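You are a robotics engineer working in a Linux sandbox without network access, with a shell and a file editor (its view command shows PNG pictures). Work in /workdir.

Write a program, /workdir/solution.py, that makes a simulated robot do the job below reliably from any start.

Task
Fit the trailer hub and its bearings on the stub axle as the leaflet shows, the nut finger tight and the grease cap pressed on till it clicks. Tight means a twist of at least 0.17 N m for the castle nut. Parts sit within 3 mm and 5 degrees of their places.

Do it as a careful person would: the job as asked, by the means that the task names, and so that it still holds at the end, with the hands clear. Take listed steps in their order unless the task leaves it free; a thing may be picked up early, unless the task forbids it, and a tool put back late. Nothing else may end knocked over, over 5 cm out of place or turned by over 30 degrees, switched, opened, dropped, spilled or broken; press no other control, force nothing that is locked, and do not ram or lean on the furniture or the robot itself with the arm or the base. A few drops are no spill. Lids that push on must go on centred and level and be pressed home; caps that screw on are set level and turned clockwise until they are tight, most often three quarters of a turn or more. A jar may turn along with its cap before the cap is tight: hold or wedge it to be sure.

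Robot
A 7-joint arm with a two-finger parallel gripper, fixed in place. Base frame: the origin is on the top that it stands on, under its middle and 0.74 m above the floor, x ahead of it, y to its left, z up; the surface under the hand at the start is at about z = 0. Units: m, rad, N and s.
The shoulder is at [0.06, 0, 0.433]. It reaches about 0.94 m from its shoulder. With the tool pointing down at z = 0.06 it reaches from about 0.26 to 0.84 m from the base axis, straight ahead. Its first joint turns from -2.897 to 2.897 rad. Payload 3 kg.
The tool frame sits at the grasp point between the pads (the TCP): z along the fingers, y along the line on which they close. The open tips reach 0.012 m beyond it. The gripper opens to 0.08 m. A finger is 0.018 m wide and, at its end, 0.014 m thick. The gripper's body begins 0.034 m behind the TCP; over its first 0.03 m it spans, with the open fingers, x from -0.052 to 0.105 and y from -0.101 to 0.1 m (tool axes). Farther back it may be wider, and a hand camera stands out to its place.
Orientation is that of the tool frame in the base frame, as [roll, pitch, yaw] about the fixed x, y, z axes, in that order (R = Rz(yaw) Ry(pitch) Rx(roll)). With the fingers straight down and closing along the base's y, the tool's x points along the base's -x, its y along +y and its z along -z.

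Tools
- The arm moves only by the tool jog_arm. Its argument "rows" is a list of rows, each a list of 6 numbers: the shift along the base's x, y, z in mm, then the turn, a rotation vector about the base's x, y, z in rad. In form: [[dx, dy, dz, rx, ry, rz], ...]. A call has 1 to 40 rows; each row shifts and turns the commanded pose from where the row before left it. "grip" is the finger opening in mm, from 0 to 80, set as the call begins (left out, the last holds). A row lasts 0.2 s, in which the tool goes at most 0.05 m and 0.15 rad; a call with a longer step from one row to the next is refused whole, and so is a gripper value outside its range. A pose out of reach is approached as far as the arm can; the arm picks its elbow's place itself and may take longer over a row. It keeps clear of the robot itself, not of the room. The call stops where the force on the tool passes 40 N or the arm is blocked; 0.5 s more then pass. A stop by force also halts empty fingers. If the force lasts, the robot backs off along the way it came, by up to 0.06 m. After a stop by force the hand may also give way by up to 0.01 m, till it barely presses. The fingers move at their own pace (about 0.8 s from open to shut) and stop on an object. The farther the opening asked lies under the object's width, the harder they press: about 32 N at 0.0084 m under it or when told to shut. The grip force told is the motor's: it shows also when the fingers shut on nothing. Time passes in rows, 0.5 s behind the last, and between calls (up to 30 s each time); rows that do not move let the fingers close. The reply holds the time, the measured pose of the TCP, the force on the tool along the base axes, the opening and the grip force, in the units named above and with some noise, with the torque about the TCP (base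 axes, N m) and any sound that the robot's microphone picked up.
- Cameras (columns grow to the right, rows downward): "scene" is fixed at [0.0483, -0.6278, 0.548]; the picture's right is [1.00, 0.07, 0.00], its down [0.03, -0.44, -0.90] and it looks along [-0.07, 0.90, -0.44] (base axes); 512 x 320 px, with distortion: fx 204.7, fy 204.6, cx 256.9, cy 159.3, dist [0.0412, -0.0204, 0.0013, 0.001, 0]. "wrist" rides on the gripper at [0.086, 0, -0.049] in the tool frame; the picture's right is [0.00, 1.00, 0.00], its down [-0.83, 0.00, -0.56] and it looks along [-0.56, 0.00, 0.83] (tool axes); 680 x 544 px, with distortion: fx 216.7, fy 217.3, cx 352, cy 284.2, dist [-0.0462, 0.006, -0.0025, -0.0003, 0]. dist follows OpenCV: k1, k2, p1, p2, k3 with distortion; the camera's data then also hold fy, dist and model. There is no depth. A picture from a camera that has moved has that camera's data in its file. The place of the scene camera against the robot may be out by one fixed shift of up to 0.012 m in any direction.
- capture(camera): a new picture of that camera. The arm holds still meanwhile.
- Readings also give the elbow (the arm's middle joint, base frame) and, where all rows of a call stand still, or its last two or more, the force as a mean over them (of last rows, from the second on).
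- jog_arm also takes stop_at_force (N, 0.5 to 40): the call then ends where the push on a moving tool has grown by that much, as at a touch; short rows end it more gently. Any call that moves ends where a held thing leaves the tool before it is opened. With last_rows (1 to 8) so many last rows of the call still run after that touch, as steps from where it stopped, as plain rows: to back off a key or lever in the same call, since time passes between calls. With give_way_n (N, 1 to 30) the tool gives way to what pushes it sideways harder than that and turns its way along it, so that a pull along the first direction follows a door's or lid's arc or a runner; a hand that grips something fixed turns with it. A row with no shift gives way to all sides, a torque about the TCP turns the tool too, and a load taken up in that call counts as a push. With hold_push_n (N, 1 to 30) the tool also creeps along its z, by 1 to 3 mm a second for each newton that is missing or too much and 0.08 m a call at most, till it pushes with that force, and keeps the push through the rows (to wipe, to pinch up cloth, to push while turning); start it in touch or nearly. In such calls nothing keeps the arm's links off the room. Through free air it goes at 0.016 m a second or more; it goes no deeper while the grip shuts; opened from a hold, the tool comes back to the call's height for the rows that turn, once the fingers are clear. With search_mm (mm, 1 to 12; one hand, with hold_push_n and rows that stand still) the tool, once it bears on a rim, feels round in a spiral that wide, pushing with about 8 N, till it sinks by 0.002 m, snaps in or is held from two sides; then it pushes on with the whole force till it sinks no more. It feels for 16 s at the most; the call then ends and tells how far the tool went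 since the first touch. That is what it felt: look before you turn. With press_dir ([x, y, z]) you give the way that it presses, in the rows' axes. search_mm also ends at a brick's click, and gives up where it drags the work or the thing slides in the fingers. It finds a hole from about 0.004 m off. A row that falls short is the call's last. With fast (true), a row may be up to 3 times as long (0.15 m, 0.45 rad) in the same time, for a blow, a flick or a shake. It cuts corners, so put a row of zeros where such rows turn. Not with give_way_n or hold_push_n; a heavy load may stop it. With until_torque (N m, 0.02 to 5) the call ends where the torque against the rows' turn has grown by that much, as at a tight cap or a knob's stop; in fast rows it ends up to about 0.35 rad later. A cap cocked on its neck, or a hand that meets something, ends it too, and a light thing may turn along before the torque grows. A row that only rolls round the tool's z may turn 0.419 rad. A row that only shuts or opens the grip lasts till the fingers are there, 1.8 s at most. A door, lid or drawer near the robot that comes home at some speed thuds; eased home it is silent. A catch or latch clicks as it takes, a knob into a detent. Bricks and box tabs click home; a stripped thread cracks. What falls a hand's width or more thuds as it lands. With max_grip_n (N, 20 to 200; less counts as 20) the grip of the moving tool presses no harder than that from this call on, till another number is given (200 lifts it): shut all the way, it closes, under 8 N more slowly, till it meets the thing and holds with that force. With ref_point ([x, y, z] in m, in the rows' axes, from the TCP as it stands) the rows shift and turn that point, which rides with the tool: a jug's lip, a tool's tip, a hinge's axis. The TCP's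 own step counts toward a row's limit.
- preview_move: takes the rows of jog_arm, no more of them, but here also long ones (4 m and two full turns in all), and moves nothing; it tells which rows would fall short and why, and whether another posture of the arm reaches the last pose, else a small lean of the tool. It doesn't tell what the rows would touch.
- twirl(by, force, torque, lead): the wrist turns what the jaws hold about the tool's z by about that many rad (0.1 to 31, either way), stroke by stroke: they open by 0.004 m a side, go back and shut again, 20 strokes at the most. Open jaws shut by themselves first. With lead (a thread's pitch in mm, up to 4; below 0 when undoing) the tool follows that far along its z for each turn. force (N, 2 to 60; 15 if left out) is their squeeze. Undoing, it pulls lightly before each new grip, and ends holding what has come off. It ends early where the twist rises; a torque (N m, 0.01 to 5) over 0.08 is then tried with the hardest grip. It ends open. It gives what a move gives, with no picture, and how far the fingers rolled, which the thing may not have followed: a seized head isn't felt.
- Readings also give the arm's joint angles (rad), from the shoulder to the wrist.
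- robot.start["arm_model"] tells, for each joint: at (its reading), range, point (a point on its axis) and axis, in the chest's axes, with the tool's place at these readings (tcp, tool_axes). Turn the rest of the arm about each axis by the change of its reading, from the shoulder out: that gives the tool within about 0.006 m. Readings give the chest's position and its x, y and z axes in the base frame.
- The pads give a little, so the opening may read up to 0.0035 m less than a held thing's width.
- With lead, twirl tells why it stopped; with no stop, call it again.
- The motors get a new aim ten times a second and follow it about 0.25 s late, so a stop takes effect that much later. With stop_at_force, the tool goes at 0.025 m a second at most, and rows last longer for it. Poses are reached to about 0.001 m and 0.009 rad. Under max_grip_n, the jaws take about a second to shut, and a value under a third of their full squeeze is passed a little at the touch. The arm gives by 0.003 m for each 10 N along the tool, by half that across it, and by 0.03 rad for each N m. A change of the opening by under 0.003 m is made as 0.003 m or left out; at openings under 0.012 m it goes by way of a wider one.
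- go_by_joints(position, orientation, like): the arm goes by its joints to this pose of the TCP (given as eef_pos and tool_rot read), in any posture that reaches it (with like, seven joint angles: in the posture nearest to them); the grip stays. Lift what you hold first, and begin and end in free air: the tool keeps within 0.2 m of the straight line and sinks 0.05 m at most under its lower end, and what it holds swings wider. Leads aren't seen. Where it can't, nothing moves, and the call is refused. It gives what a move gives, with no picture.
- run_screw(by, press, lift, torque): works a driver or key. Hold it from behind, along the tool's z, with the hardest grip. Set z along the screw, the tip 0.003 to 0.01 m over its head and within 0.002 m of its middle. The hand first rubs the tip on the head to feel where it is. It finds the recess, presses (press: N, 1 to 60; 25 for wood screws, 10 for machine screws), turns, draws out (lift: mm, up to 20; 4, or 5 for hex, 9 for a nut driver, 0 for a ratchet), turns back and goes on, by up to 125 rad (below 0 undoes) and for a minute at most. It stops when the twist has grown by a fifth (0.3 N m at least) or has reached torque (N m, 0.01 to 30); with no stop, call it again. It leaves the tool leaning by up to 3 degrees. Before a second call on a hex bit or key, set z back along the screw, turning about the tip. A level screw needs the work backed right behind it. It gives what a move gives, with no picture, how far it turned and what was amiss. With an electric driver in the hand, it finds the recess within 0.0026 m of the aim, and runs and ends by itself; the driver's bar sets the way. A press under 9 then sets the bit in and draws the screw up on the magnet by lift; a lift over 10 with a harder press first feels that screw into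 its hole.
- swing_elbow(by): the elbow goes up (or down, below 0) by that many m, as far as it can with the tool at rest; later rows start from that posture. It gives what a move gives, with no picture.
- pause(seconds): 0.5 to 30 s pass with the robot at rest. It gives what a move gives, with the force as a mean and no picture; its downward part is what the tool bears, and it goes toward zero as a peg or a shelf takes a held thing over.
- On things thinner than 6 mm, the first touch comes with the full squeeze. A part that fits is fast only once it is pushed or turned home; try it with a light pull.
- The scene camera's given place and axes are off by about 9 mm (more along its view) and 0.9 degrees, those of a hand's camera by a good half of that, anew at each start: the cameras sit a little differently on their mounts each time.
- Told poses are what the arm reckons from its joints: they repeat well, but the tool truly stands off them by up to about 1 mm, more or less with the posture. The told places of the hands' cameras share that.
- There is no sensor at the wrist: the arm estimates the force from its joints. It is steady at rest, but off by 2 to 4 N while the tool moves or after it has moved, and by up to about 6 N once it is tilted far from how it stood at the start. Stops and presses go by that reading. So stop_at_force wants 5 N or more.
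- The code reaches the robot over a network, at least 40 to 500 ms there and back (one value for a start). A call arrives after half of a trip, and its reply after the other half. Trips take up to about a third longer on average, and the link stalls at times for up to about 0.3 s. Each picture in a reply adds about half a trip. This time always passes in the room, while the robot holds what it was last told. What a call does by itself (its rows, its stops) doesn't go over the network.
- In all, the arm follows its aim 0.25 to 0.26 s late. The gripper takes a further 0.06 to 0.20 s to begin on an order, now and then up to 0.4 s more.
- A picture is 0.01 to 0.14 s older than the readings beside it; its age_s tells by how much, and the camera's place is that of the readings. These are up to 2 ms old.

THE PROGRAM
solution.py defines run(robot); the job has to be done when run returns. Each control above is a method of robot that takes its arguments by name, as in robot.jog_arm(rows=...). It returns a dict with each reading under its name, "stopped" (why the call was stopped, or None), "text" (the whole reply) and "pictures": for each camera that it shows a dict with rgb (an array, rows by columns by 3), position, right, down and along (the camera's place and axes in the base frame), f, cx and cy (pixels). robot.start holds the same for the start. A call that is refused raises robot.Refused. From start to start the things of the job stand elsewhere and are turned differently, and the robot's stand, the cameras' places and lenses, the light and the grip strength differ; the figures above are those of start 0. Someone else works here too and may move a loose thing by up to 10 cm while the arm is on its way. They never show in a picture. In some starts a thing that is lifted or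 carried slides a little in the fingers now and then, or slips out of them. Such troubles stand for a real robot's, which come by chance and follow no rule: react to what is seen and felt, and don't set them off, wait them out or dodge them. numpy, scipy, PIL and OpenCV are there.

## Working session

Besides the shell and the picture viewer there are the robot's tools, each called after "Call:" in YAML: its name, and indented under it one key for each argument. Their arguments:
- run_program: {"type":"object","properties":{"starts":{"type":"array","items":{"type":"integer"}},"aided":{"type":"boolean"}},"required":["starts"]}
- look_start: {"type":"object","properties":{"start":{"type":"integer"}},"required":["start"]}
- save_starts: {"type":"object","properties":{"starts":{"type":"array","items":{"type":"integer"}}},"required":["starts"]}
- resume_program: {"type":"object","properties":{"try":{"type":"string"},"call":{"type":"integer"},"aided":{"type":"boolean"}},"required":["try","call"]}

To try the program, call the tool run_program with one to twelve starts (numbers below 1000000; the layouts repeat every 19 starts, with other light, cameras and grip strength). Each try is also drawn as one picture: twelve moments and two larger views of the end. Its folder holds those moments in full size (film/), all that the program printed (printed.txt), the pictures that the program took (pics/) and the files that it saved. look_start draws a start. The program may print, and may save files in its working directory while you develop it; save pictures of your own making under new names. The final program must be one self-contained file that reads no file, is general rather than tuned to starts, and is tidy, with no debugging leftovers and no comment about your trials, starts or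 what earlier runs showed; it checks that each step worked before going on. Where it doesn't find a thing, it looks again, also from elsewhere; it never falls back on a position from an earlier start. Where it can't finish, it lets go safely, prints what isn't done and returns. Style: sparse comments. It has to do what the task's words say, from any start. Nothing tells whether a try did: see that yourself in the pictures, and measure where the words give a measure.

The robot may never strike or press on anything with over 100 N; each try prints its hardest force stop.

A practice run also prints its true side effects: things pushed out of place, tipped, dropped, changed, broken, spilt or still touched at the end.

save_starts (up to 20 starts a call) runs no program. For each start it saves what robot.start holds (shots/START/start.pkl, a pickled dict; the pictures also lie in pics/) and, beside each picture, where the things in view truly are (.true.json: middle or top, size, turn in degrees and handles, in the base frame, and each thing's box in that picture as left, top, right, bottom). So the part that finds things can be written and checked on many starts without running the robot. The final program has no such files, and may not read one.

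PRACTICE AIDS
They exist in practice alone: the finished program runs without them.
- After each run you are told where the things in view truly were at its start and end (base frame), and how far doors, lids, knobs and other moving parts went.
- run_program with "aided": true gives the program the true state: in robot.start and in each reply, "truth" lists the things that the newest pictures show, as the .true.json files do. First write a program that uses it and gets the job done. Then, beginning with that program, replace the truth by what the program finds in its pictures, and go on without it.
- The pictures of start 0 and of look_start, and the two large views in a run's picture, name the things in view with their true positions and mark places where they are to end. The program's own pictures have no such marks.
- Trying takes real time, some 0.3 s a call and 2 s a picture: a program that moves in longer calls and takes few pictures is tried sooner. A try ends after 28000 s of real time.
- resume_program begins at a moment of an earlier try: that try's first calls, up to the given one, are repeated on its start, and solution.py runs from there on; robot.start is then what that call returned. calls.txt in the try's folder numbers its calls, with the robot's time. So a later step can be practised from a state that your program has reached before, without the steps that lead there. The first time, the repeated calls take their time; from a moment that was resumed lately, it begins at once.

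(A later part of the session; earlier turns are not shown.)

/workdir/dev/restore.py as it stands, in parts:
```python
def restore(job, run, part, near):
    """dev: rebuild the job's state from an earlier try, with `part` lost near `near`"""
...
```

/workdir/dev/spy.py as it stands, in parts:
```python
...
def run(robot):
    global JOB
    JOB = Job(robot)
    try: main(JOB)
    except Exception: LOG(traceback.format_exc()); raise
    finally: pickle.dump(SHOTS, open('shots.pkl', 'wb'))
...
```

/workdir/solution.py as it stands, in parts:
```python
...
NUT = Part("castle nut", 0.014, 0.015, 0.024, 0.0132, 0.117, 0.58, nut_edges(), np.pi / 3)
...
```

```bash
cd /workdir && cat src/b5_find.py src/c_arm.py src/d_room.py
```

```text
class Sighting:
    """A part's middle, its rotation from upright, and the score of that: near 1 for a true sighting."""

    def __init__(self, part, centre, rotation, score):
        self.part, self.centre, self.rotation, self.score = part, centre, rotation, score
        self.xy = centre[:2]
        self.tilt = np.arccos(np.clip(rotation[2, 2], -1, 1))
        self.foot, self.top = centre[2] - part.rise(rotation), centre[2] + part.rise(-rotation)


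def best_of(sightings):
    return max(sightings, key=lambda seen: seen.score)


def scores_at(views, part, centres, rotation):
    batches = np.array_split(centres, len(centres) // 500 + 1)
    return np.concatenate([match(views, part, batch, rotation)[0] for batch in batches]) / part.likeness


def best_at(views, part, centres, rotation):
    scores = scores_at(views, part, centres, rotation)
    return Sighting(part, centres[scores.argmax()], rotation, scores.max())


def patch(xy, z, half, step):
    return Grid(xy, half, step).points(z).reshape(-1, 3)


def polish(views, seen, free=False):
    """Climbs to the best match nearby; the part's foot keeps its height, and unless `free` the part keeps its tilt."""
    part, shifts = seen.part, patch((0, 0), 0.0, 1, 1)
    axes = [UP] * bool(part.period) + [flat(0), flat(np.pi / 2)] * free
    for step in (0.001, 0.0005, 0.00025):
        for _ in range(12):
            before = seen
            lies = [seen.rotation] + [seen.rotation @ turn(side * 80 * step * axis) for axis in axes for side in (-1, 1)]
            seen = best_of(best_at(views, part, at(seen.xy, seen.foot + part.rise(lie)) + step * shifts, lie) for lie in lies)
            if seen.score < before.score + 0.001:
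                break
    return seen


def find_level(views, part, spots, lie=np.eye(3)):
    """The best sighting of the part standing level on one of `spots`."""
    centres = spots + part.rise(lie) * UP
    spins = [lie @ turn(angle * UP) for angle in np.arange(24) * part.period / 24] if part.period else [lie]
    seen = best_of(best_at(views, part, centres, spin) for spin in spins[::6 if part is NUT else 24])
    near = patch(seen.xy, seen.centre[2], 0.001, 0.001)
    return polish(views, best_of(best_at(views, part, near, spin) for spin in spins))


OVER = turn(np.pi * flat(0))


def tipped(angle, count):
    return [turn(heading * UP) @ turn(angle * flat(np.pi / 2)) for heading in np.arange(count) * 2 * np.pi / count]


def evidence(views, seen):
    """Unlike the score, this does not favour a lie for showing few edges."""
    mean, amount = match(views, seen.part, seen.centre[None], seen.rotation)
    plain_side_up = seen.part is NUT and seen.tilt > 2.2
    return ((mean - 0.35 * seen.part.likeness) * amount)[0] * (0.7 if plain_side_up else 1)


def find_either_way_up(views, part, spots):
    upright, inverted = find_level(views, part, spots), find_level(views, part, spots, OVER)
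    return inverted if part not in (SEAL, WASHER) and evidence(views, inverted) > 1.05 * evidence(views, upright) else upright


def find_lie(views, part, spots):
    """The best sighting of the part near one place, in any lie: upright unless another fits clearly better."""
    level = find_either_way_up(views, part, spots)
    lies = tipped(np.pi / 2, 24) + [lie for angle in (0.35, 0.8, np.pi - 0.8, np.pi - 0.35) for lie in tipped(angle, 12)]
    starts = sorted((best_at(views, part, spots + part.rise(lie) * UP, lie) for lie in lies), key=lambda start: -evidence(views, start))
    other = max((polish(views, start, free=True) for start in [level] + starts[:4]), key=lambda seen: evidence(views, seen))
    differs = other.rotation[:, 2] @ level.rotation[:, 2] < np.cos(0.12) or np.linalg.norm(other.centre - level.centre) > 0.003
    seen = other if differs and evidence(views, other) > 1.15 * evidence(views, level) else level
    if part in (SEAL, WASHER) and seen.tilt > np.pi / 2:
        return Sighting(part, seen.centre, seen.rotation @ OVER, seen.score)
    return seen


def find_among(views, part, spots, odds, tumbled):
    """The likeliest sighting at any of `spots`, and its score with the spot's `odds` added."""
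    lies = [np.eye(3)] + ([OVER] + tipped(np.pi / 2, 12)[:7 if len(spots) > 8000 else 12]) * tumbled
    rough = np.max([scores_at(views, part, spots + part.rise(lie) * UP, lie) for lie in lies], 0) + odds
    found = []
    while len(found) < 6 and not (found and found[-1][1] > 1.15):
        offsets = np.abs(spots - spots[rough.argmax()])
        near = (offsets[:, :2].max(1) < 0.011) & (offsets[:, 2] < 0.02)
        seen = (find_lie if tumbled else find_level)(views, part, spots[near])
        propped = abs(np.sin(2 * seen.tilt)) > 0.5
        found.append((seen, seen.score - 0.15 * propped + odds[np.linalg.norm(spots[:, :2] - seen.xy, axis=1).argmin()]))
        rough[offsets.max(1) < 0.015] = -9
    return max(found, key=lambda pair: pair[1])


CRUISE, HIGH = 0.155, 0.285


def attitude(yaw, lean=np.zeros(3)):
    """Fingers down with the camera looking along `yaw`, then leant by a level rotation vector."""
    return turn(lean) @ turn(yaw * UP) @ np.diag([-1.0, 1.0, -1.0])


def lean_toward(heading, angle):
    return angle * flat(heading - np.pi / 2)


def heading_and_lean(rotation):
    """The inverse of `attitude`."""
    axis = np.cross(-UP, rotation[:, 2])
    lean = axis / max(np.linalg.norm(axis), 1e-9) * np.arccos(np.clip(-rotation[2, 2], -1, 1))
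    level = turn(-lean) @ rotation
    return np.arctan2(-level[1, 0], -level[0, 0]), lean


def bearing_of(xy):
    return np.arctan2(xy[1] - SHOULDER[1], xy[0] - SHOULDER[0])


def lookout(bearing):
    """A place above all that stands on the bench, far enough out for the shoulder not to pass through its singularity."""
    return at(SHOULDER, HIGH) + 0.56 * flat(bearing)


def wrist_yaw(heading, xy):
    """The equal of `heading` that the last joint can take at `xy`, or None."""
    ahead = bearing_of(xy)
    offset = wrap(heading - ahead - 0.8)
    return ahead + 0.8 + offset if abs(offset) < 2.66 else None


def reach_margins(position, rotation):
    """How much nearer to the base, and how much farther out, the wrist could go from this pose."""
    outward, fingers = flat(bearing_of(position)), rotation[:, 2]
    across = outward - (outward @ fingers) * fingers
    wrist = position - 0.207 * fingers - 0.088 * across / np.linalg.norm(across) - at(SHOULDER, 0.433)
    nearest = np.sqrt(max(0.175 ** 2, 0.232 ** 2 - wrist[2] ** 2))
    return wrist @ outward - nearest, 0.7 - np.linalg.norm(wrist)


class Arm:
    def __init__(self, robot):
        self.robot = robot
        self.mount = np.zeros(6)
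        self.yaw = 0.0
        self.clicked = False
        self.note(robot.start)

    def note(self, reply):
        self.reply = reply
        self.position = np.array(reply["eef_pos"], float)
        self.rotation = Rotation.from_euler("xyz", reply["tool_rot"]).as_matrix()
        self.width = reply["grip_width"]
        self.clicked |= any(sound in str(reply.get("heard")) for sound in ("snap", "click"))
        heading, self.lean = heading_and_lean(self.rotation)
        joints = reply["joint angles"]
        near = joints[0] - joints[6] if np.linalg.norm(self.lean) < 0.3 else self.yaw
        self.yaw = near + wrap(heading - near)
        return reply

    def jog(self, rows, **options):
        return self.note(self.robot.jog_arm(rows=np.asarray(rows, float).tolist(), **options))

    def rows(self, poses, step, swing=0.13):
        """Rows through poses given as (position, yaw, lean), bent round the zone where the wrist would flip."""
        rows, here = [], np.r_[self.position, self.yaw, self.lean]
        position, rotation = self.position, self.rotation
        for pose in poses:
            change = np.r_[pose] - here
            count = int(max(np.linalg.norm(change[:3]) / step, (abs(change[3]) + np.linalg.norm(change[4:])) / swing)) + 1
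            for _ in range(count):
                here = here + change / count
                turned = attitude(here[3], here[4:])
                shift = here[:3] - min(0, reach_margins(here[:3], turned)[0]) * flat(bearing_of(here)) - position
                shift *= min(1, 1.35 * step / max(np.linalg.norm(shift), 1e-9))
                rows.append(np.r_[1000 * shift, Rotation.from_matrix(turned @ rotation.T).as_rotvec()])
                position, rotation = position + shift, turned
        return rows

    def reaches(self, poses):
        rows = self.rows(poses, 0.12, 0.45)
        try:
            answer = self.robot.preview_move(rows=np.array(rows).tolist())
        except self.robot.Refused:
            return False
        return "would fall short" not in answer

    def go(self, position, yaw=None, lean=np.zeros(3), step=0.035, **options):
        """Moves in a straight line; tells whether the move ran through."""
        yaw = self.yaw if yaw is None else yaw
        rows = self.rows([(position, yaw, lean)], step)
        if "stop_at_force" not in options:
            rows.append(np.zeros(6))
        for first in range(0, len(rows), 40):
            self.yaw += (yaw - self.yaw) * min(1, 40 / (len(rows) - first))
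            if self.jog(rows[first:first + 40], **options)["stopped"]:
                return False
        return True

    def creep(self, position, yaw, lean, force=8):
        """Moves slowly enough to meet a hard thing softly; tells whether it got there untouched."""
        return self.go(position, yaw, lean, step=0.0008, stop_at_force=force)

    def settle(self, position, yaw, lean=np.zeros(3)):
        """Moves to a pose and takes up what it lands beside it."""
        for _ in range(3):
            if not self.go(position, yaw, lean):
                return False
            if np.linalg.norm((self.position - position)[:2]) < 0.0005:
                break
        return True

    def unwind(self, bearing):
        """Brings the arm back to its plain posture, elbow up, if it has left it."""
        joints = self.reply["joint angles"]
        if abs(joints[2]) > 1.0 or abs(joints[4]) > 1.3:
            self.go(at(self.position, 0.36), None, self.lean)
            with suppress(self.robot.Refused):
                self.note(self.robot.go_by_joints(position=at(lookout(bearing), 0.36).tolist(), orientation=[0.0, np.pi, wrap(bearing + 0.8)],
                                                  like=[bearing, 0.2, 0, 1.8, 0, 0.6, -0.8]))
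                self.go(lookout(bearing))

    def grip(self, opening, **options):
        self.jog(np.zeros((3, 6)), grip=1000 * opening, **options)

    def twirl(self, by, torque):
        """Turns the nut clockwise; tells whether the twist rose to `torque`."""
        return "twist" in str(self.note(self.robot.twirl(by=by, force=15, torque=torque, lead=1.5))["stopped"])

    def look(self):
        return View(self.robot.capture(camera="wrist")["pictures"]["wrist"], self.mount)


def bare_bench(views, grid, z):
    points = grid.points(z)
    return np.max([view.sample(view.bench, view.project(points)) for view in views], 0)


def block(x, y, z):
    """Points that fill a box, about a centimetre apart."""
    lines = [np.linspace(low, high, int(abs(high - low) / 0.011) + 2) for low, high in (x, y, z)]
    return np.stack(np.meshgrid(*lines), -1).reshape(-1, 3)


BODY = np.vstack([block((-0.028, 0.028), (-0.103, 0.103), (-0.1, -0.034)),
                  block((-0.053, -0.028), (-0.022, 0.022), (-0.08, -0.034)),
                  block((0.03, 0.108), (-0.02, 0.02), (-0.08, -0.034)),
                  block((-0.048, 0.048), (-0.048, 0.048), (-0.29, -0.11))[::3]])


def hand_points(opening):
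    half = opening / 2
    finger = np.vstack([block((-0.009, 0.009), (half, half + 0.014), (-0.008, 0.012)),
                        block((-0.011, 0.011), (half + 0.005, half + 0.03), (-0.034, -0.012))])
    return np.vstack([BODY, finger, finger * [1, -1, 1]])


class Room:
    """The bench as surveyed: the axle, the loose parts, and all that is large and not bare bench top."""

    def __init__(self, plate, views):
        self.plate, self.axle = plate, plate[:2]
        self.bolts = [self.axle + 0.075 * flat(plate[2] + (k + 0.5) * np.pi / 2)[:2] for k in range(4)]
        self.parts = {}
        self.stand = None
        self.hub_fitted = False
        self.studs = [(self.axle, HUB.radius)]
        self.grid = Grid(self.axle, 0.6, 0.004)
        self.covered = ndimage.binary_opening(bare_bench(views, self.grid, 0.0) < 0.5, iterations=4)
        self.clutter = ndimage.binary_dilation(bare_bench(views, self.grid, 0.012) < 0.5, iterations=2)
        self.clutter &= self.grid.beyond(self.axle, 0.1)
        self.free(self.axle, 0.1)

    def free(self, xy, radius):
        """Takes a known thing's outline off the map of fixed things."""
        self.covered &= self.grid.beyond(xy, radius)
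        labels = ndimage.label(self.covered)[0]
        large = np.r_[False, np.bincount(labels.ravel())[1:] * self.grid.step ** 2 > 0.007][labels]
        self.margins = (ndimage.distance_transform_edt(~large) - ndimage.distance_transform_edt(large)) * self.grid.step

    def margin(self, points):
        """How far points lie from the bench's edge and the large things on it."""
        return self.grid.read(self.margins, np.atleast_2d(points))

    def off_plate(self, points):
        local = (points - at(self.axle, 0)) @ turn(self.plate[2] * UP)
        return np.abs(local[:, :2]).max(1) - PLATE_HALF

    def supports(self, part, points):
        """The places on which the part could stand above these points of the bench."""
        from_axle = np.linalg.norm(points[:, :2] - self.axle, axis=1)
        points, from_axle = points[from_axle > 0.025], from_axle[from_axle > 0.025]
        levels = [points + np.outer(self.off_plate(points) < 0, PLATE_TOP * UP)]
        if part is WASHER:
            levels.append(points + PEG_SHOULDER * UP)
        if self.hub_fitted:
            levels.append(points[from_axle < HUB.radius] + FLANGE_TOP * UP)
        return np.vstack(levels)

    def spots(self, views, part, centre, reach):
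        """Where something of the part's size shows, away from the other parts, and how much it stands alone on bare bench."""
        grid = Grid(centre, reach + 0.04, 0.002)
        size = int(1.6 * part.radius / grid.step) | 1
        maps = [bare_bench(views, grid, z) for z in (part.height / 2, min(part.radius, 0.026))]
        bare, round_about = (np.min([cv2.blur(level, (k, k)) for level in maps], 0) for k in (size, 2 * size + 1))
        points = grid.points(0.0)[bare < 0.7]
        keep = (self.margin(points) > -0.07 * (part is HUB)) & (np.abs(points[:, :2] - centre[:2]).max(1) < reach)
        keep &= (np.abs(np.linalg.norm(points[:, :2] - SHOULDER, axis=1) - 0.5) < 0.38) & (points[:, 0] > -0.05)
        taken = [(seen.xy, other.radius) for other, seen in self.parts.items() if other is not part]
        for xy, radius in taken + [(bolt, 0.015) for bolt in self.bolts]:
            keep &= np.linalg.norm(points[:, :2] - xy, axis=1) > radius
        spots = self.supports(part, points[keep] if keep.sum() > 20 else patch(centre, 0.0, 0.035, 0.002))
        odds = np.clip(grid.read(round_about - bare, spots), 0, 0.35) * (self.off_plate(spots) > 0.003)
        for xy, radius in taken + [(self.stand, 0.025)] * (self.stand is not None and part is not WASHER):
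            odds[np.linalg.norm(spots[:, :2] - xy, axis=1) < radius + 0.6 * part.radius] = -0.3
        return spots, odds

    def see_studs(self, views):
        hub = find_level(views, HUB, at(self.axle, HUB.seat - HUB.height)[None])
        if hub.score > 0.6:
            self.studs = [(self.axle + (hub.rotation @ [x, y, 0])[:2], 0.008) for x, y in product((-0.035, 0.035), repeat=2)]

    def way_out(self, seen):
        """The level shift that takes a part out from under the fitted hub's flange."""
        outward = at(seen.xy - self.axle, 0)
        depth = HUB.radius + seen.part.radius + 0.005 - np.linalg.norm(outward)
        return outward / np.linalg.norm(outward) * max(depth, 0) * (self.hub_fitted and seen.centre[2] < FLANGE_TOP - 0.01)

    def gaps(self, points, but=None, axle=True, overhang=False):
        """For each obstacle, how near the points come to it; with `overhang`, the space under the hub's flange counts as free."""
        posts = [(seen.xy, part.radius, seen.top) for part, seen in self.parts.items() if part is not but]
        posts += [(bolt, 0.008, 0.016) for bolt in self.bolts]
        if self.stand is not None:
            posts += [(self.stand, 0.035, 0.006), (self.stand, 0.012, 0.024)]
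        if axle:
            posts += [(self.axle, 0.024, 0.045), (self.axle, 0.016, 0.12)]
        posts = [(*post, -1) for post in posts]
        if axle and self.hub_fitted:
            bottom = FLANGE_TOP - 0.009 if overhang else -1
            posts += [(self.axle, 0.032, FLANGE_TOP, -1), (self.axle, HUB.radius, FLANGE_TOP, bottom), (self.axle, 0.026, 0.102, -1)]
            posts += [(xy, radius, 0.09, FLANGE_TOP) for xy, radius in self.studs]
        x, y, z = points.T
        gaps = [np.maximum.reduce([np.hypot(x - xy[0], y - xy[1]) - radius, z - top, bottom - z]) for xy, radius, top, bottom in posts]
        gaps += [self.margin(points) + 0.3 * z, np.maximum(self.off_plate(points), z - PLATE_TOP)]
        return np.min(gaps, axis=1)


def crowding(gaps):
    return np.sum(400 * np.maximum(0, 0.006 - gaps) + 15 * np.maximum(0, 0.03 - gaps))
```

```bash
cd /workdir && cat dev/spy.py dev/restore.py dev/faults.py dev/near.sh dev/seats.py; cp solution.py dev/last_solution.py
```

```text
# ---- development logging (not part of the final program)
import pickle, time, traceback
SHOTS = []
TRUE = {}
TNAME = dict(zip(PARTS, ['hub oil seal','large taper bearing','trailer hub','small taper bearing','thrust washer','castle nut','grease cap']))
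def LOG(*a): print(*a, file=open('log.txt', 'a'))
_note = Arm.note
def note(self, r):
    _note(self, r)
    self.calls = getattr(self, 'calls', -1) + 1
    if r['stopped'] and 'as much as was ask' not in r['stopped'] and 'twist' not in r['stopped']: LOG('  !', r['t'], r['stopped'][:110], self.position.round(3), self.width)
    if r.get('heard'): LOG('  ~', r['t'], r['heard'])
    if 'out of reach' in r['text']: LOG('  short', r['t'], self.position.round(3), np.round(r['joint angles'], 2))
    if 'fingers rolled' in r: LOG('  twirl', r['stopped'] and r['stopped'][:30], r['fingers rolled'], round(self.position[2], 4))
    if 'JOB' in globals() and JOB.grasp and JOB.grasp.part is SEAL: GF.append(r['gripper_force'])
    return r
GF = []
Arm.note = note
def look(self):
    import sys
    r = self.robot.capture(camera='wrist'); p = dict(r['pictures']['wrist'])
    p.update(tag=sys._getframe(1).f_code.co_name.replace('approach', 'pick'), part=JOB.waiting and TNAME[JOB.waiting[0]], p=self.position, R=self.rotation, truth=r.get('truth'), width=self.width, mount=self.mount, plate=JOB.room and JOB.room.plate, t=self.reply['t'])
    p['rgb'] = np.array(p['rgb']); SHOTS.append(p)
    for t in r.get('truth') or []: TRUE[t['name']] = t
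    if not r.get('truth') and self.robot.start.get('truth'): TRUE.clear()
    return View(r['pictures']['wrist'], self.mount)
Arm.look = look
def show(s):
    if s is None: return 'None'
    t = TRUE.get(TNAME[s.part])
    return '%s sc %.2f tilt %.0f at %s' % (s.part.name, s.score, np.degrees(s.tilt), s.centre.round(3).tolist()) + (' err %s true tilt %s' % (((s.centre - t['centre']) * 1000).round(1).tolist(), t['tilt']) if t else '')
def spy(name, after):
    f = getattr(Job, name)
    def g(self, *a, **k):
        try: r = f(self, *a, **k)
        except (Trouble, Dropped): raise
        except Exception:
            if name in ('fit', 'survey'): LOG(traceback.format_exc())
            raise
        text = after(self, r, *(a[:0] if name == 'lay_down' else a))
        if text: LOG('%.0f' % self.arm.reply['t'], name, text)
        return r
    setattr(Job, name, g)
spy('survey', lambda j, r: '%s %s ' % (j.room.plate.round(4), (j.arm.mount * 1000).round(1)) + ''.join('\n    ' + show(s) for s in j.room.parts.values()))
spy('confirm', lambda j, r, views, seen: show(r) if r is None or len(views) > 1 else None)
spy('plan_grasp', lambda j, r, seen: 'gap %.3f yaw %.2f pitch %.2f lean %.2f open %.0f depth %.0f' % (r.gap, r.pose.yaw - bearing_of(seen.xy), r.pitch, np.linalg.norm(r.pose.lean), 1000 * (r.opening - seen.part.width), 1000 * r.offset[2]) if r.gap < 0.004 or abs(r.pitch) > 0.01 or r.opening - seen.part.width < 0.01 else None)
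spy('pick', lambda j, r, part: '%s width %s force %s offset %s' % (part.name, j.arm.width, j.arm.reply['gripper_force'], (j.grasp.offset * 1000).round(1)) if j.grasp else 'FAILED ' + part.name)
spy('lay_down', lambda j, r: str(j.last_place[j.waiting[0]].round(3)) + ' lean %.2f' % np.linalg.norm(j.arm.lean))
spy('thread_on', lambda j, r: 'foot %.4f' % (r - j.grasp.part.height) if r else 'FAILED')
spy('press_home', lambda j, r, part, top: '%s proud %.1f' % (part.name, r * 1000))
spy('press', lambda j, r, *a: '%.1f' % (r * 1000) if r > 0.0013 else None)
spy('fit', lambda j, r, part: 'min seal force %.1f' % min(GF[:-1]) if part is SEAL else None)
spy('sweep', lambda j, r, xy: '%s %s' % (j.arm.position.round(3), np.round(j.arm.reply['joint angles'], 1)))
spy('overview', lambda j, r, a: str(np.round(j.arm.reply['joint angles'], 1)))
_un = Arm.unwind
def un(self, b):
    q = self.reply['joint angles']; _un(self, b)
    if q != self.reply['joint angles']: LOG('  unwound', np.round(q, 1), np.round(self.reply['joint angles'], 1))
Arm.unwind = un
spy('likeliest', lambda j, r, *a: 'merit %.2f %s' % (r[1], show(r[0])))
_creep = Arm.creep
def creep(self, *a, **k):
    import sys
    r = _creep(self, *a, **k); who = sys._getframe(1).f_code.co_name
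    if (who in ('pick', 'approach', 'lay_down') and not r) or who == 'thread_on' and self.position[2] > 0.1: LOG('   creep', who, r, ((self.position - a[0]) * 1000).round(1), round(self.position[2], 4), self.reply['wrist_force'])
    return r
Arm.creep = creep
def run(robot):
    global JOB
    JOB = Job(robot)
    try: main(JOB)
    except Exception: LOG(traceback.format_exc()); raise
    finally: pickle.dump(SHOTS, open('shots.pkl', 'wb'))
def main(job): job.run()

def restore(job, run, part, near):
    """dev: rebuild the job's state from an earlier try, with `part` lost near `near`"""
    S = pickle.load(open('/workdir/runs/%s/shots.pkl' % run, 'rb')); mount, plate = S[-1]['mount'], S[-1]['plate']
    SHOTS.extend(S[:8]); job.arm.mount = mount
    V = [View(s, mount) for s in S[:4]]; job.room = room = Room(plate, V)
    for p in (HUB, WASHER, SEAL, CAP, LARGE, SMALL, NUT):
        s = find_among(V, p, *room.spots(V, p, room.axle, 0.44), False)[0]; job.remember(s); room.clutter &= room.grid.beyond(s.xy, p.radius + 0.025)
    k = PARTS.index(part); job.waiting = PARTS[k:]; room.hub_fitted = k > 2
    for p in PARTS[:k]: room.parts.pop(p)
    job.lose(part, np.array(near), True); job.survey = lambda: None

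import os
N = int(os.getcwd().split('start')[-1])
PLAN = {97: dict(blind=1, slide=[WASHER], axle=[SMALL, CAP]), 98: dict(blind=1, axle=[SEAL, NUT], mid={LARGE: 0.6}),
        99: dict(blind=1, mid={HUB: 0.5, SMALL: 0.7}, axle=[LARGE]), 100: dict(mid={WASHER: 0.75, NUT: 0.6, CAP: 0.6}, slide=[NUT]),
        101: dict(blind=1, axle=[HUB, WASHER], slide=[CAP, SMALL]), 102: dict(quit=HUB, blind=1)}.get(N, {})
_fp, _seen = find_plate, []
def find_plate(view):
    _seen.append(1)
    return None if PLAN.get('blind') and len(_seen) <= 2 else _fp(view)
_thread = Job.thread_on
def thread_on(self):
    part, arm = self.grasp.part, self.arm
    if PLAN.get('quit') is part:
        self.rise(0.2); raise Trouble('test')
    if part in PLAN.get('mid', {}):
        f = PLAN['mid'].pop(part); self.rise(0.135 + self.grasp.part.grasp)
        self.move(Pose(at(arm.position[:2] + f * (self.room.axle - arm.position[:2]), arm.position[2]), arm.yaw, arm.lean))
        LOG('  FAULT mid', part.name, (arm.position[:2] - self.room.axle).round(3)); arm.grip(part.width + 0.012); self.dropped()
    if part in PLAN.get('axle', []):
        PLAN['axle'].remove(part); above = self.over_axle(0.13, self.axle_yaw(arm.yaw), np.array([0.002, 0.001, 0])); self.rise(above.position[2]); self.move(above)
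        LOG('  FAULT axle', part.name); arm.grip(part.width + 0.012); self.dropped()
    if part in PLAN.get('slide', []):
        PLAN['slide'].remove(part); self.grasp.offset = self.grasp.offset + [0.009, 0, 0]; LOG('  FAULT slide', part.name)
    return _thread(self)
Job.thread_on = thread_on
#!/bin/sh
# near misses only
for d in "$@"; do sh /workdir/dev/lg.sh $d | grep -v "twirl None\|twirl the twist\|survey\|fit min\| pick [a-z].*width\|proud -0\.\|proud 0\.\|snap\|thread_on foot\|creep thread\|plan_grasp gap 0\.[0-9]* yaw [-0-9.]* pitch -*0\.[0-3]\|overview\|unwound\|creep lay_down" | sed 's/stopped in row [0-9]*: //; s/the force on the tool passed its limit/force/; s/(the readings.*//; s/likeliest merit/L/; s/ true tilt/ tt/; s/held thing left the tool/slip/' | cut -c1-110; done
import sys; sys.path.insert(0,'/workdir/dev')
from data import *
Z=dict(zip(NAMES,(.0385,.052,.065,.091,.1,.1095,.105)))
for r in sys.argv[1:]:
    S=pickle.load(open(f'/workdir/runs/{r}/shots.pkl','rb')); T={}
    for s in S:
        for t in s.get('truth') or []:
            if t['name'] in Z and NAMES.index(t['name'])<NAMES.index(s['part']): T[t['name']]=t
    print(r,' '.join('%s:%s'%(n.split()[-2][:5],'%+.0f/%d'%(1000*(T[n]['centre'][2]-Z[n]),T[n]['tilt']) if n in T else '?') for n in NAMES[:6]))
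```

```bash
cd /workdir && sh dev/lg.sh runs/031_start63 2>/dev/null | tail -25 | cut -c1-160; cat dev/lg.sh; grep -n " 43[0-9]\.\| 44[0-5]\." runs/031_start63/calls.txt | cut -c1-160
```

```text
== runs/031_start63
#!/bin/sh
for d in "$@"; do echo == $d; grep -v "^    [a-z]" /workdir/runs/$d/log.txt | grep -v "^  File\|^     \|sweep\|confirm [a-z]\|   tumbled" | awk '!(/plan_grasp/ && p) {print} {p=/plan_grasp/}' | sed 's/bearing //; s/stopped in row.*the held/held/; s/; the commanded pose is now the measured one//' | cut -c1-130; done
209:209 431.3 s jog_arm
210:210 433.2 s jog_arm
211:211 434.3 s jog_arm
212:212 435.9 s jog_arm
213:213 436.9 s jog_arm
214:214 439.0 s jog_arm
215:215 443.0 s jog_arm
216:216 445.1 s jog_arm
```

```bash
cd /workdir && sh dev/lg.sh 031_start63 | tail -32 | cut -c1-140; tail -12 runs/031_start63/printed.txt | cut -c1-300
```

```text
323 pick small width 0.036 force 18.9 offset [-0.4 -0.3  7.2]
   creep thread_on False [ 0.   0.3 21.1] 0.1073 [0.4, 1.6, -0.8]
341 thread_on foot 0.0931 force [0.4, 1.6, -0.8]
363 press_home small proud 0.2
380 pick washer width 0.0329 force 17.6 offset [ 0.4 -0.4  7.9]
   creep thread_on False [-0.1 -0.  14.3] 0.1102 [1.2, 0.6, 1.6]
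394 thread_on foot 0.1003 force [1.2, 0.6, 1.6]
410 press_home washer proud 0.3
431 pick castle nut width 0.0234 force 19.4 offset [0.2 0.2 5. ]
  ! 433.2 held thing left the tool [0.064 0.397 0.143] 0.0101
  ~ 433.2 thud
456 likeliest merit 0.69 castle nut sc 0.74 tilt 180 at [0.191, 0.37, 0.016] err [1.5, -0.1, -1.5] true tilt 180
484 overview [ 1.3  0.2 -0.2  2.2  0.1  0.7 -3. ]
484 likeliest merit 0.72 castle nut sc 0.80 tilt 89 at [0.269, 0.409, 0.022] err [79.7, 38.8, 3.5] true tilt 180
518 likeliest merit 0.48 castle nut sc 0.57 tilt 84 at [0.295, 0.376, 0.022] err [105.9, 5.8, 3.7] true tilt 180
547 overview [ 1.6  0.3 -0.5  2.2  0.2  0.7 -3.3]
547 likeliest merit 0.76 castle nut sc 0.80 tilt 81 at [0.174, 0.36, 0.022] err [-15.3, -10.2, 4.1] true tilt 180
579 likeliest merit 0.48 castle nut sc 0.52 tilt 89 at [0.172, 0.379, 0.023] err [-17.1, 8.8, 4.8] true tilt 180
608 overview [ 1.5  0.2 -0.4  2.2  0.1  0.7 -2.7]
608 likeliest merit 0.81 castle nut sc 0.67 tilt 90 at [0.116, 0.37, 0.013] err [-73.1, 0.1, -4.5] true tilt 180
642 likeliest merit 0.53 castle nut sc 0.57 tilt 104 at [0.151, 0.377, 0.014] err [-38.1, 6.6, -4.4] true tilt 180
669 overview [ 1.6  0.3 -0.5  2.2  0.2  0.7 -3.1]
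669 likeliest merit 0.75 castle nut sc 0.81 tilt 91 at [0.519, 0.118, 0.013] err [330.2, -252.4, -4.5] true tilt 180
704 likeliest merit 0.37 castle nut sc 0.59 tilt 82 at [0.552, 0.12, 0.015] err [362.9, -250.4, -3.5] true tilt 180
735 overview [ 1.6  0.3 -0.5  2.2  0.2  0.8 -3.3]
735 likeliest merit 0.78 castle nut sc 0.69 tilt 84 at [0.229, 0.263, 0.013] err [39.7, -106.7, -5.2] true tilt 180
768 likeliest merit 0.58 castle nut sc 0.67 tilt 93 at [0.276, 0.319, 0.076] err [86.7, -51.4, 57.7] true tilt 180
795 overview [ 1.5  0.3 -0.4  2.2  0.2  0.7 -2.7]
795 likeliest merit 0.77 castle nut sc 0.63 tilt 103 at [0.122, 0.313, 0.014] err [-67.1, -56.7, -4.4] true tilt 180
830 likeliest merit 0.45 castle nut sc 0.50 tilt 88 at [0.165, 0.332, 0.012] err [-23.6, -37.9, -5.5] true tilt 180
856 overview [ 1.6  0.3 -0.5  2.2  0.2  0.7 -3.1]
856 likeliest merit 0.70 castle nut sc 0.66 tilt 127 at [0.19, 0.273, 0.014] err [0.9, -97.2, -3.7] true tilt 180
Stopped: the castle nut was not found. Not fitted: castle nut, grease cap.
```

```bash
cd /workdir && cat src/*.py dev/spy.py dev/restore.py > solution.py && cat >> solution.py <<'E'
def main(job):
    restore(job, '031_start63', NUT, job.arm.position[:2]); job.run()
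E
sed -n 208,214p runs/031_start63/calls.txt
```

```text
208 429.1 s jog_arm
209 431.3 s jog_arm
210 433.2 s jog_arm
211 434.3 s jog_arm
212 435.9 s jog_arm
213 436.9 s jog_arm
214 439.0 s jog_arm
```

Call:
resume_program:
  try: "031_start63"
  call: 212
  aided: true

```text
start 63: the program ran to its end; ended at 4315 s after 1366 calls; force stops 0; side effects: none; picture: runs/038_start63/film.png
truly, at the start (base frame, m): hub oil seal middle [0.121, 0.547, 0.005], turned 43.0 degrees; large taper bearing middle [0.392, 0.505, 0.008], turned 22.0 degrees; trailer hub middle [0.337, 0.185, 0.03], turned 99.0 degrees; small taper bearing middle [0.215, 0.54, 0.007], turned -124.0 degrees; thrust washer middle [0.3, 0.548, 0.018], turned -90.0 degrees; castle nut middle [0.065, 0.397, 0.008], turned -76.0 degrees; grease cap middle [0.327, 0.315, 0.018], turned -110.0 degrees
truly, at the end (base frame, m): trailer hub middle [0.235, 0.351, 0.065], turned 98.0 degrees; small taper bearing middle [0.235, 0.35, 0.091], turned -123.0 degrees; thrust washer middle [0.235, 0.35, 0.1], turned -93.0 degrees; grease cap middle [0.328, 0.315, 0.018], turned -110.0 degrees
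Stopped: the castle nut could not be brought to the axle. Not fitted: castle nut, grease cap.
```

```bash
cd /workdir && sh dev/lg.sh 038_start63 | cut -c1-140 | head -90
```

```text
== 038_start63
469 likeliest merit 0.61 castle nut sc 0.66 tilt 91 at [0.19, 0.377, 0.076] err [1.0, 7.1, 58.3] true tilt 180
498 overview [ 1.3  0.2 -0.2  2.2  0.1  0.7 -3.1]
498 likeliest merit 0.68 castle nut sc 0.55 tilt 94 at [0.239, 0.278, 0.013] err [49.7, -92.2, -5.2] true tilt 180
535 likeliest merit 0.54 castle nut sc 0.60 tilt 90 at [0.2, 0.31, 0.075] err [11.4, -60.2, 57.1] true tilt 180
566 overview [ 1.6  0.3 -0.5  2.2  0.2  0.7 -3.3]
566 likeliest merit 0.92 castle nut sc 1.01 tilt 144 at [0.354, 0.283, 0.013] err [164.9, -86.7, -4.8] true tilt 180
603 likeliest merit 0.11 castle nut sc 0.38 tilt 116 at [0.357, 0.295, 0.014] err [168.4, -75.4, -3.9] true tilt 180
634 overview [ 1.5  0.3 -0.4  2.2  0.2  0.7 -2.7]
634 likeliest merit 0.89 castle nut sc 0.71 tilt 90 at [0.115, 0.366, 0.014] err [-73.6, -4.2, -4.4] true tilt 180
672 likeliest merit 0.52 castle nut sc 0.56 tilt 76 at [0.159, 0.376, 0.014] err [-30.1, 6.3, -4.4] true tilt 180
672 plan_grasp gap -0.006 yaw 0.29 pitch -1.66 lean 0.09 open 14 depth 6
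689 confirm None
689 pick FAILED castle nut
708 likeliest merit 0.57 castle nut sc 0.59 tilt 87 at [0.176, 0.347, 0.023] err [-12.7, -23.1, 4.6] true tilt 180
743 overview [ 1.9  0.4 -0.9  2.2  0.4  0.8  1.2]
743 likeliest merit 0.76 castle nut sc 0.78 tilt 95 at [0.208, 0.412, 0.022] err [19.4, 41.6, 3.6] true tilt 180
779 likeliest merit 0.45 castle nut sc 0.44 tilt 95 at [0.183, 0.414, 0.013] err [-5.6, 43.6, -5.3] true tilt 180
809 overview [ 1.3  0.2 -0.2  2.2  0.1  0.7  1.1]
809 likeliest merit 0.94 castle nut sc 1.00 tilt 144 at [0.354, 0.283, 0.013] err [165.2, -86.9, -4.8] true tilt 180
845 likeliest merit 0.12 castle nut sc 0.20 tilt 165 at [0.372, 0.308, 0.01] err [182.9, -61.7, -7.8] true tilt 180
875 overview [ 0.8  0.2  0.3  2.2 -0.1  0.7  1.7]
875 likeliest merit 0.84 castle nut sc 0.69 tilt 90 at [0.114, 0.366, 0.014] err [-74.6, -3.9, -4.2] true tilt 180
912 likeliest merit 0.50 castle nut sc 0.52 tilt 76 at [0.152, 0.378, 0.014] err [-36.6, 7.8, -4.4] true tilt 180
912 plan_grasp gap 0.004 yaw 1.87 pitch -2.27 lean 0.75 open 8 depth 13
956 pick FAILED castle nut
  unwound [ 0.8  0.3  0.7  2.7 -1.6  0.9 -0.2] [ 1.1  0.2  0.   2.2 -0.   0.7 -0.8]
984 likeliest merit 0.54 castle nut sc 0.56 tilt 84 at [0.21, 0.398, 0.076] err [19.8, 28.7, 58.5] true tilt 180
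1017 overview [ 1.1  0.2  0.   2.2 -0.   0.7  1.5]
1017 likeliest merit 0.75 castle nut sc 0.79 tilt 90 at [0.271, 0.409, 0.021] err [80.7, 39.8, 3.5] true tilt 180
1052 likeliest merit 0.50 castle nut sc 0.55 tilt 85 at [0.295, 0.363, 0.022] err [104.7, -5.7, 3.7] true tilt 180
1084 overview [ 0.8  0.2  0.3  2.2 -0.1  0.7  1.2]
1084 likeliest merit 0.90 castle nut sc 0.97 tilt 144 at [0.354, 0.283, 0.013] err [164.2, -85.9, -4.7] true tilt 180
1120 likeliest merit 0.14 castle nut sc 0.37 tilt 116 at [0.356, 0.293, 0.014] err [165.9, -76.2, -3.9] true tilt 180
1150 overview [ 0.5  0.3  0.6  2.2 -0.2  0.7  1.8]
1150 likeliest merit 0.93 castle nut sc 0.77 tilt 99 at [0.116, 0.366, 0.014] err [-73.6, -3.2, -4.3] true tilt 180
1188 likeliest merit 0.50 castle nut sc 0.52 tilt 99 at [0.153, 0.391, 0.013] err [-36.6, 22.1, -4.9] true tilt 180
1216 overview [ 0.6  0.3  0.5  2.2 -0.2  0.8  1.6]
1216 likeliest merit 0.76 castle nut sc 0.58 tilt 96 at [0.238, 0.277, 0.013] err [48.4, -92.2, -5.1] true tilt 180
1252 likeliest merit 0.57 castle nut sc 0.59 tilt 90 at [0.2, 0.31, 0.075] err [10.2, -58.9, 57.1] true tilt 180
1252 plan_grasp gap 0.004 yaw -0.12 pitch -1.31 lean 0.26 open 14 depth 6
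1271 confirm None
1271 pick FAILED castle nut
  unwound [ 0.7  0.3  0.2  2.7 -2.1  0.   2. ] [ 1.1  0.2 -0.   2.2  0.   0.7 -0.8]
1299 likeliest merit 0.59 castle nut sc 0.62 tilt 86 at [0.262, 0.291, 0.023] err [71.7, -78.4, 4.5] true tilt 180
1331 overview [ 1.1  0.2 -0.   2.2  0.   0.7 -3. ]
1331 likeliest merit 0.78 castle nut sc 0.67 tilt 128 at [0.19, 0.272, 0.014] err [-0.3, -96.7, -3.8] true tilt 180
1367 likeliest merit 0.55 castle nut sc 0.56 tilt 78 at [0.225, 0.288, 0.023] err [34.9, -81.4, 4.7] true tilt 180
1398 overview [ 1.5  0.3 -0.4  2.2  0.2  0.7 -3.3]
1398 likeliest merit 0.97 castle nut sc 0.97 tilt 145 at [0.356, 0.285, 0.013] err [165.9, -84.2, -4.8] true tilt 180
1435 likeliest merit 0.20 castle nut sc 0.56 tilt 84 at [0.337, 0.3, 0.013] err [146.9, -69.2, -4.7] true tilt 180
1466 overview [ 1.5  0.3 -0.4  2.2  0.1  0.7 -2.7]
1466 likeliest merit 0.88 castle nut sc 0.73 tilt 90 at [0.115, 0.366, 0.014] err [-74.8, -2.9, -4.2] true tilt 180
1504 likeliest merit 0.43 castle nut sc 0.47 tilt 95 at [0.153, 0.39, 0.013] err [-36.8, 21.1, -5.3] true tilt 180
1504 plan_grasp gap -0.001 yaw 0.61 pitch 2.01 lean 0.51 open 8 depth 12
1569 pick FAILED castle nut
  unwound [ 1.4  0.2 -0.4  2.7  2.1  0.4 -2.7] [ 1.1  0.2  0.   2.2 -0.   0.7 -0.8]
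1596 likeliest merit 0.72 castle nut sc 0.75 tilt 83 at [0.294, 0.353, 0.022] err [104.4, -15.7, 4.1] true tilt 180
1629 overview [ 1.1  0.2 -0.   2.2  0.   0.7 -3. ]
1629 likeliest merit 0.80 castle nut sc 0.60 tilt 92 at [0.238, 0.278, 0.013] err [48.4, -90.9, -5.2] true tilt 180
1664 likeliest merit 0.60 castle nut sc 0.61 tilt 91 at [0.281, 0.326, 0.075] err [90.9, -42.9, 57.4] true tilt 180
1696 overview [ 1.5  0.3 -0.4  2.2  0.1  0.7 -3.3]
1696 likeliest merit 0.95 castle nut sc 0.96 tilt 145 at [0.355, 0.284, 0.013] err [164.9, -85.2, -4.8] true tilt 180
1736 likeliest merit 0.07 castle nut sc 0.25 tilt 117 at [0.348, 0.283, 0.014] err [157.7, -86.4, -3.7] true tilt 180
1736 plan_grasp gap -0.014 yaw -0.93 pitch -2.09 lean 0.64 open 8 depth 12
   creep pick False [ 0.7  0.1 20.3] 0.0524 [1.5, -0.1, 0.3]
1785 pick FAILED castle nut
1803 likeliest merit 0.61 castle nut sc 0.65 tilt 94 at [0.211, 0.407, 0.022] err [20.7, 37.8, 4.3] true tilt 180
1838 overview [ 2.   0.4 -0.9  2.2  0.4  0.8  1.2]
1838 likeliest merit 0.76 castle nut sc 0.79 tilt 90 at [0.269, 0.409, 0.022] err [78.9, 39.8, 3.6] true tilt 180
1875 likeliest merit 0.55 castle nut sc 0.55 tilt 85 at [0.295, 0.364, 0.022] err [104.9, -5.4, 3.6] true tilt 180
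1907 overview [ 1.3  0.2 -0.2  2.2  0.1  0.7  1. ]
1907 likeliest merit 0.98 castle nut sc 0.96 tilt 145 at [0.356, 0.285, 0.013] err [165.9, -83.9, -4.8] true tilt 180
1947 likeliest merit 0.18 castle nut sc 0.22 tilt 167 at [0.325, 0.272, 0.01] err [134.7, -97.2, -7.9] true tilt 180
1978 overview [ 0.9  0.2  0.2  2.2 -0.1  0.7  1.7]
1978 likeliest merit 0.87 castle nut sc 0.74 tilt 90 at [0.116, 0.366, 0.014] err [-74.3, -2.7, -4.2] true tilt 180
2017 likeliest merit 0.48 castle nut sc 0.54 tilt 99 at [0.15, 0.385, 0.013] err [-40.1, 15.6, -4.9] true tilt 180
2017 plan_grasp gap 0.002 yaw 0.35 pitch -2.44 lean 0.80 open 8 depth 13
2063 pick FAILED castle nut
2083 likeliest merit 0.54 castle nut sc 0.57 tilt 90 at [0.284, 0.368, 0.075] err [93.7, -1.2, 57.1] true tilt 180
2118 overview [ 0.7  0.3  0.4  2.2 -0.2  0.7  1.6]
2118 likeliest merit 0.78 castle nut sc 0.62 tilt 93 at [0.238, 0.278, 0.013] err [48.4, -91.2, -5.3] true tilt 180
2156 likeliest merit 0.55 castle nut sc 0.59 tilt 90 at [0.281, 0.327, 0.076] err [91.2, -42.2, 57.6] true tilt 180
2188 overview [ 0.7  0.3  0.4  2.2 -0.1  0.7  1.2]
2188 likeliest merit 0.91 castle nut sc 0.97 tilt 144 at [0.354, 0.283, 0.013] err [163.9, -85.9, -4.7] true tilt 180
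2228 likeliest merit 0.17 castle nut sc 0.39 tilt 115 at [0.358, 0.296, 0.014] err [167.7, -73.2, -3.8] true tilt 180
2258 overview [ 0.5  0.3  0.6  2.2 -0.2  0.8  1.8]
2258 likeliest merit 0.91 castle nut sc 0.76 tilt 96 at [0.116, 0.367, 0.014] err [-74.3, -2.4, -4.2] true tilt 180
2299 likeliest merit 0.49 castle nut sc 0.51 tilt 80 at [0.153, 0.385, 0.013] err [-36.8, 16.1, -4.8] true tilt 180
2328 overview [ 0.6  0.3  0.5  2.2 -0.2  0.7  1.6]
```

```bash
cd /workdir; cat dev/crops.py; cat dev/t_hunt.py; grep sweep runs/038_start63/log.txt | head -5; grep sweep runs/031_start63/log.txt | head -3; python dev/crops.py 038_start63 "[(440,470,(0.189,0.37,0.017)),(500,536,(0.189,0.37,0.017)),(640,673,(0.189,0.37,0.017))]"
```

```text
import sys; sys.path.insert(0,'/workdir/dev')
from data import *
globals().update(src())
def crops(run,items,half=40,zoom=2.5):
    S=pickle.load(open(f'/workdir/runs/{run}/shots.pkl','rb')); ims=[];lab=[]
    for t0,t1,p in items:
        for s in [s for s in S if t0<=s['t']<=t1]:
            u,v=View(s,s['mount']).project(np.array([p],float))[0]
            ims.append(cv2.resize(cv2.getRectSubPix(bgr(s['rgb']),(2*half,2*half),(float(u),float(v))),None,fx=zoom,fy=zoom,interpolation=cv2.INTER_CUBIC)); lab.append('%.0f'%s['t'])
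    sheet(ims,'/workdir/dev/o.png',6,1,lab)
if __name__=='__main__': crops(sys.argv[1],eval(sys.argv[2]))
import sys,time; sys.path.insert(0,'/workdir/dev')
from data import *
globals().update(src())
P=dict(zip(NAMES,PARTS))
class J(Job):
    def __init__(s): s.last_place={}; s.let_down=[]
for r in sys.argv[1:]:
    r,_,tmax=r.partition(':'); tmax=float(tmax or 1e9)
    S=pickle.load(open(f'/workdir/runs/{r}/shots.pkl','rb')); mount,plate=S[-1]['mount'],S[-1]['plate']
    V=[View(s,mount) for s in S[:4]]; job=J(); job.room=room=Room(plate,V)
    t0=time.time(); T=truths(S[:4]); line=''
    for part in (HUB, WASHER, SEAL, CAP, LARGE, SMALL, NUT):
        s,m=find_among(V,part,*room.spots(V,part,room.axle,0.44),False); job.remember(s); room.clutter &= room.grid.beyond(s.xy, part.radius + 0.025)
        line+=' %.2f/%.2f e%.0f'%(s.score,m,1000*np.linalg.norm(s.centre-T[NAMES[PARTS.index(part)]]['centre']))
    print(r,line,'%.0fs'%(time.time()-t0))
    R=[s for s in S[8:] if s['tag']=='views_round' and s['t']<tmax]
    for k in range(0,len(R)-3,4):
        ss=R[k:k+4]; V=[View(s,mount) for s in ss]; part=P[ss[0]['part']]; t=truths(ss).get(ss[0]['part']); t0=time.time()
        high=ss[0]['p'][2]>0.2; room.hub_fitted=r<'027' and PARTS.index(part)>2 or r>'031' and PARTS.index(part)>2
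        for o in PARTS[:PARTS.index(part)]*(not '027'<r<'031'): room.parts.pop(o,None)
        if not high: job.last_place[part]=ss[0]['p'][:2]
        s,m=job.likeliest(V,part,room.axle,0.5,True) if high else job.likeliest(V,part,ss[0]['p'],0.125,True)
        print('  ',ss[0]['t'],part.name[:5],'high' if high else 'low','%.2f/%.2f tilt %.0f'%(s.score,m,np.degrees(s.tilt)),t and (((s.centre-t['centre'])*1000).round(0).tolist(),t['tilt']) or s.centre.round(3),'%.0fs'%(time.time()-t0))
469 sweep [0.064 0.398 0.155] [ 2.2  0.3 -0.5  2.7  0.6  0.2  1.1]
535 sweep [0.239 0.277 0.155] [ 2.2  0.3 -1.   2.8  1.1  0.3  0.7]
603 sweep [0.354 0.283 0.154] [ 2.1  0.6 -1.1  2.6  1.2  0.6  0.7]
672 sweep [0.117 0.365 0.155] [ 2.6  0.4 -0.9  2.7  1.   0.4  0.8]
708 sweep [0.189 0.378 0.155] [ 1.4  0.2 -0.1  2.7  0.1  0.2 -3.1]
29 sweep [0.234 0.35  0.155] [ 2.2  0.4 -0.9  2.7  1.   0.4  0.8]
141 sweep [0.373 0.49  0.156] [ 0.9  0.6  0.1  2.1 -0.1  0.5 -2.9]
456 sweep [0.064 0.397 0.156] [ 2.2  0.3 -0.5  2.7  0.5  0.2  1.1]
```

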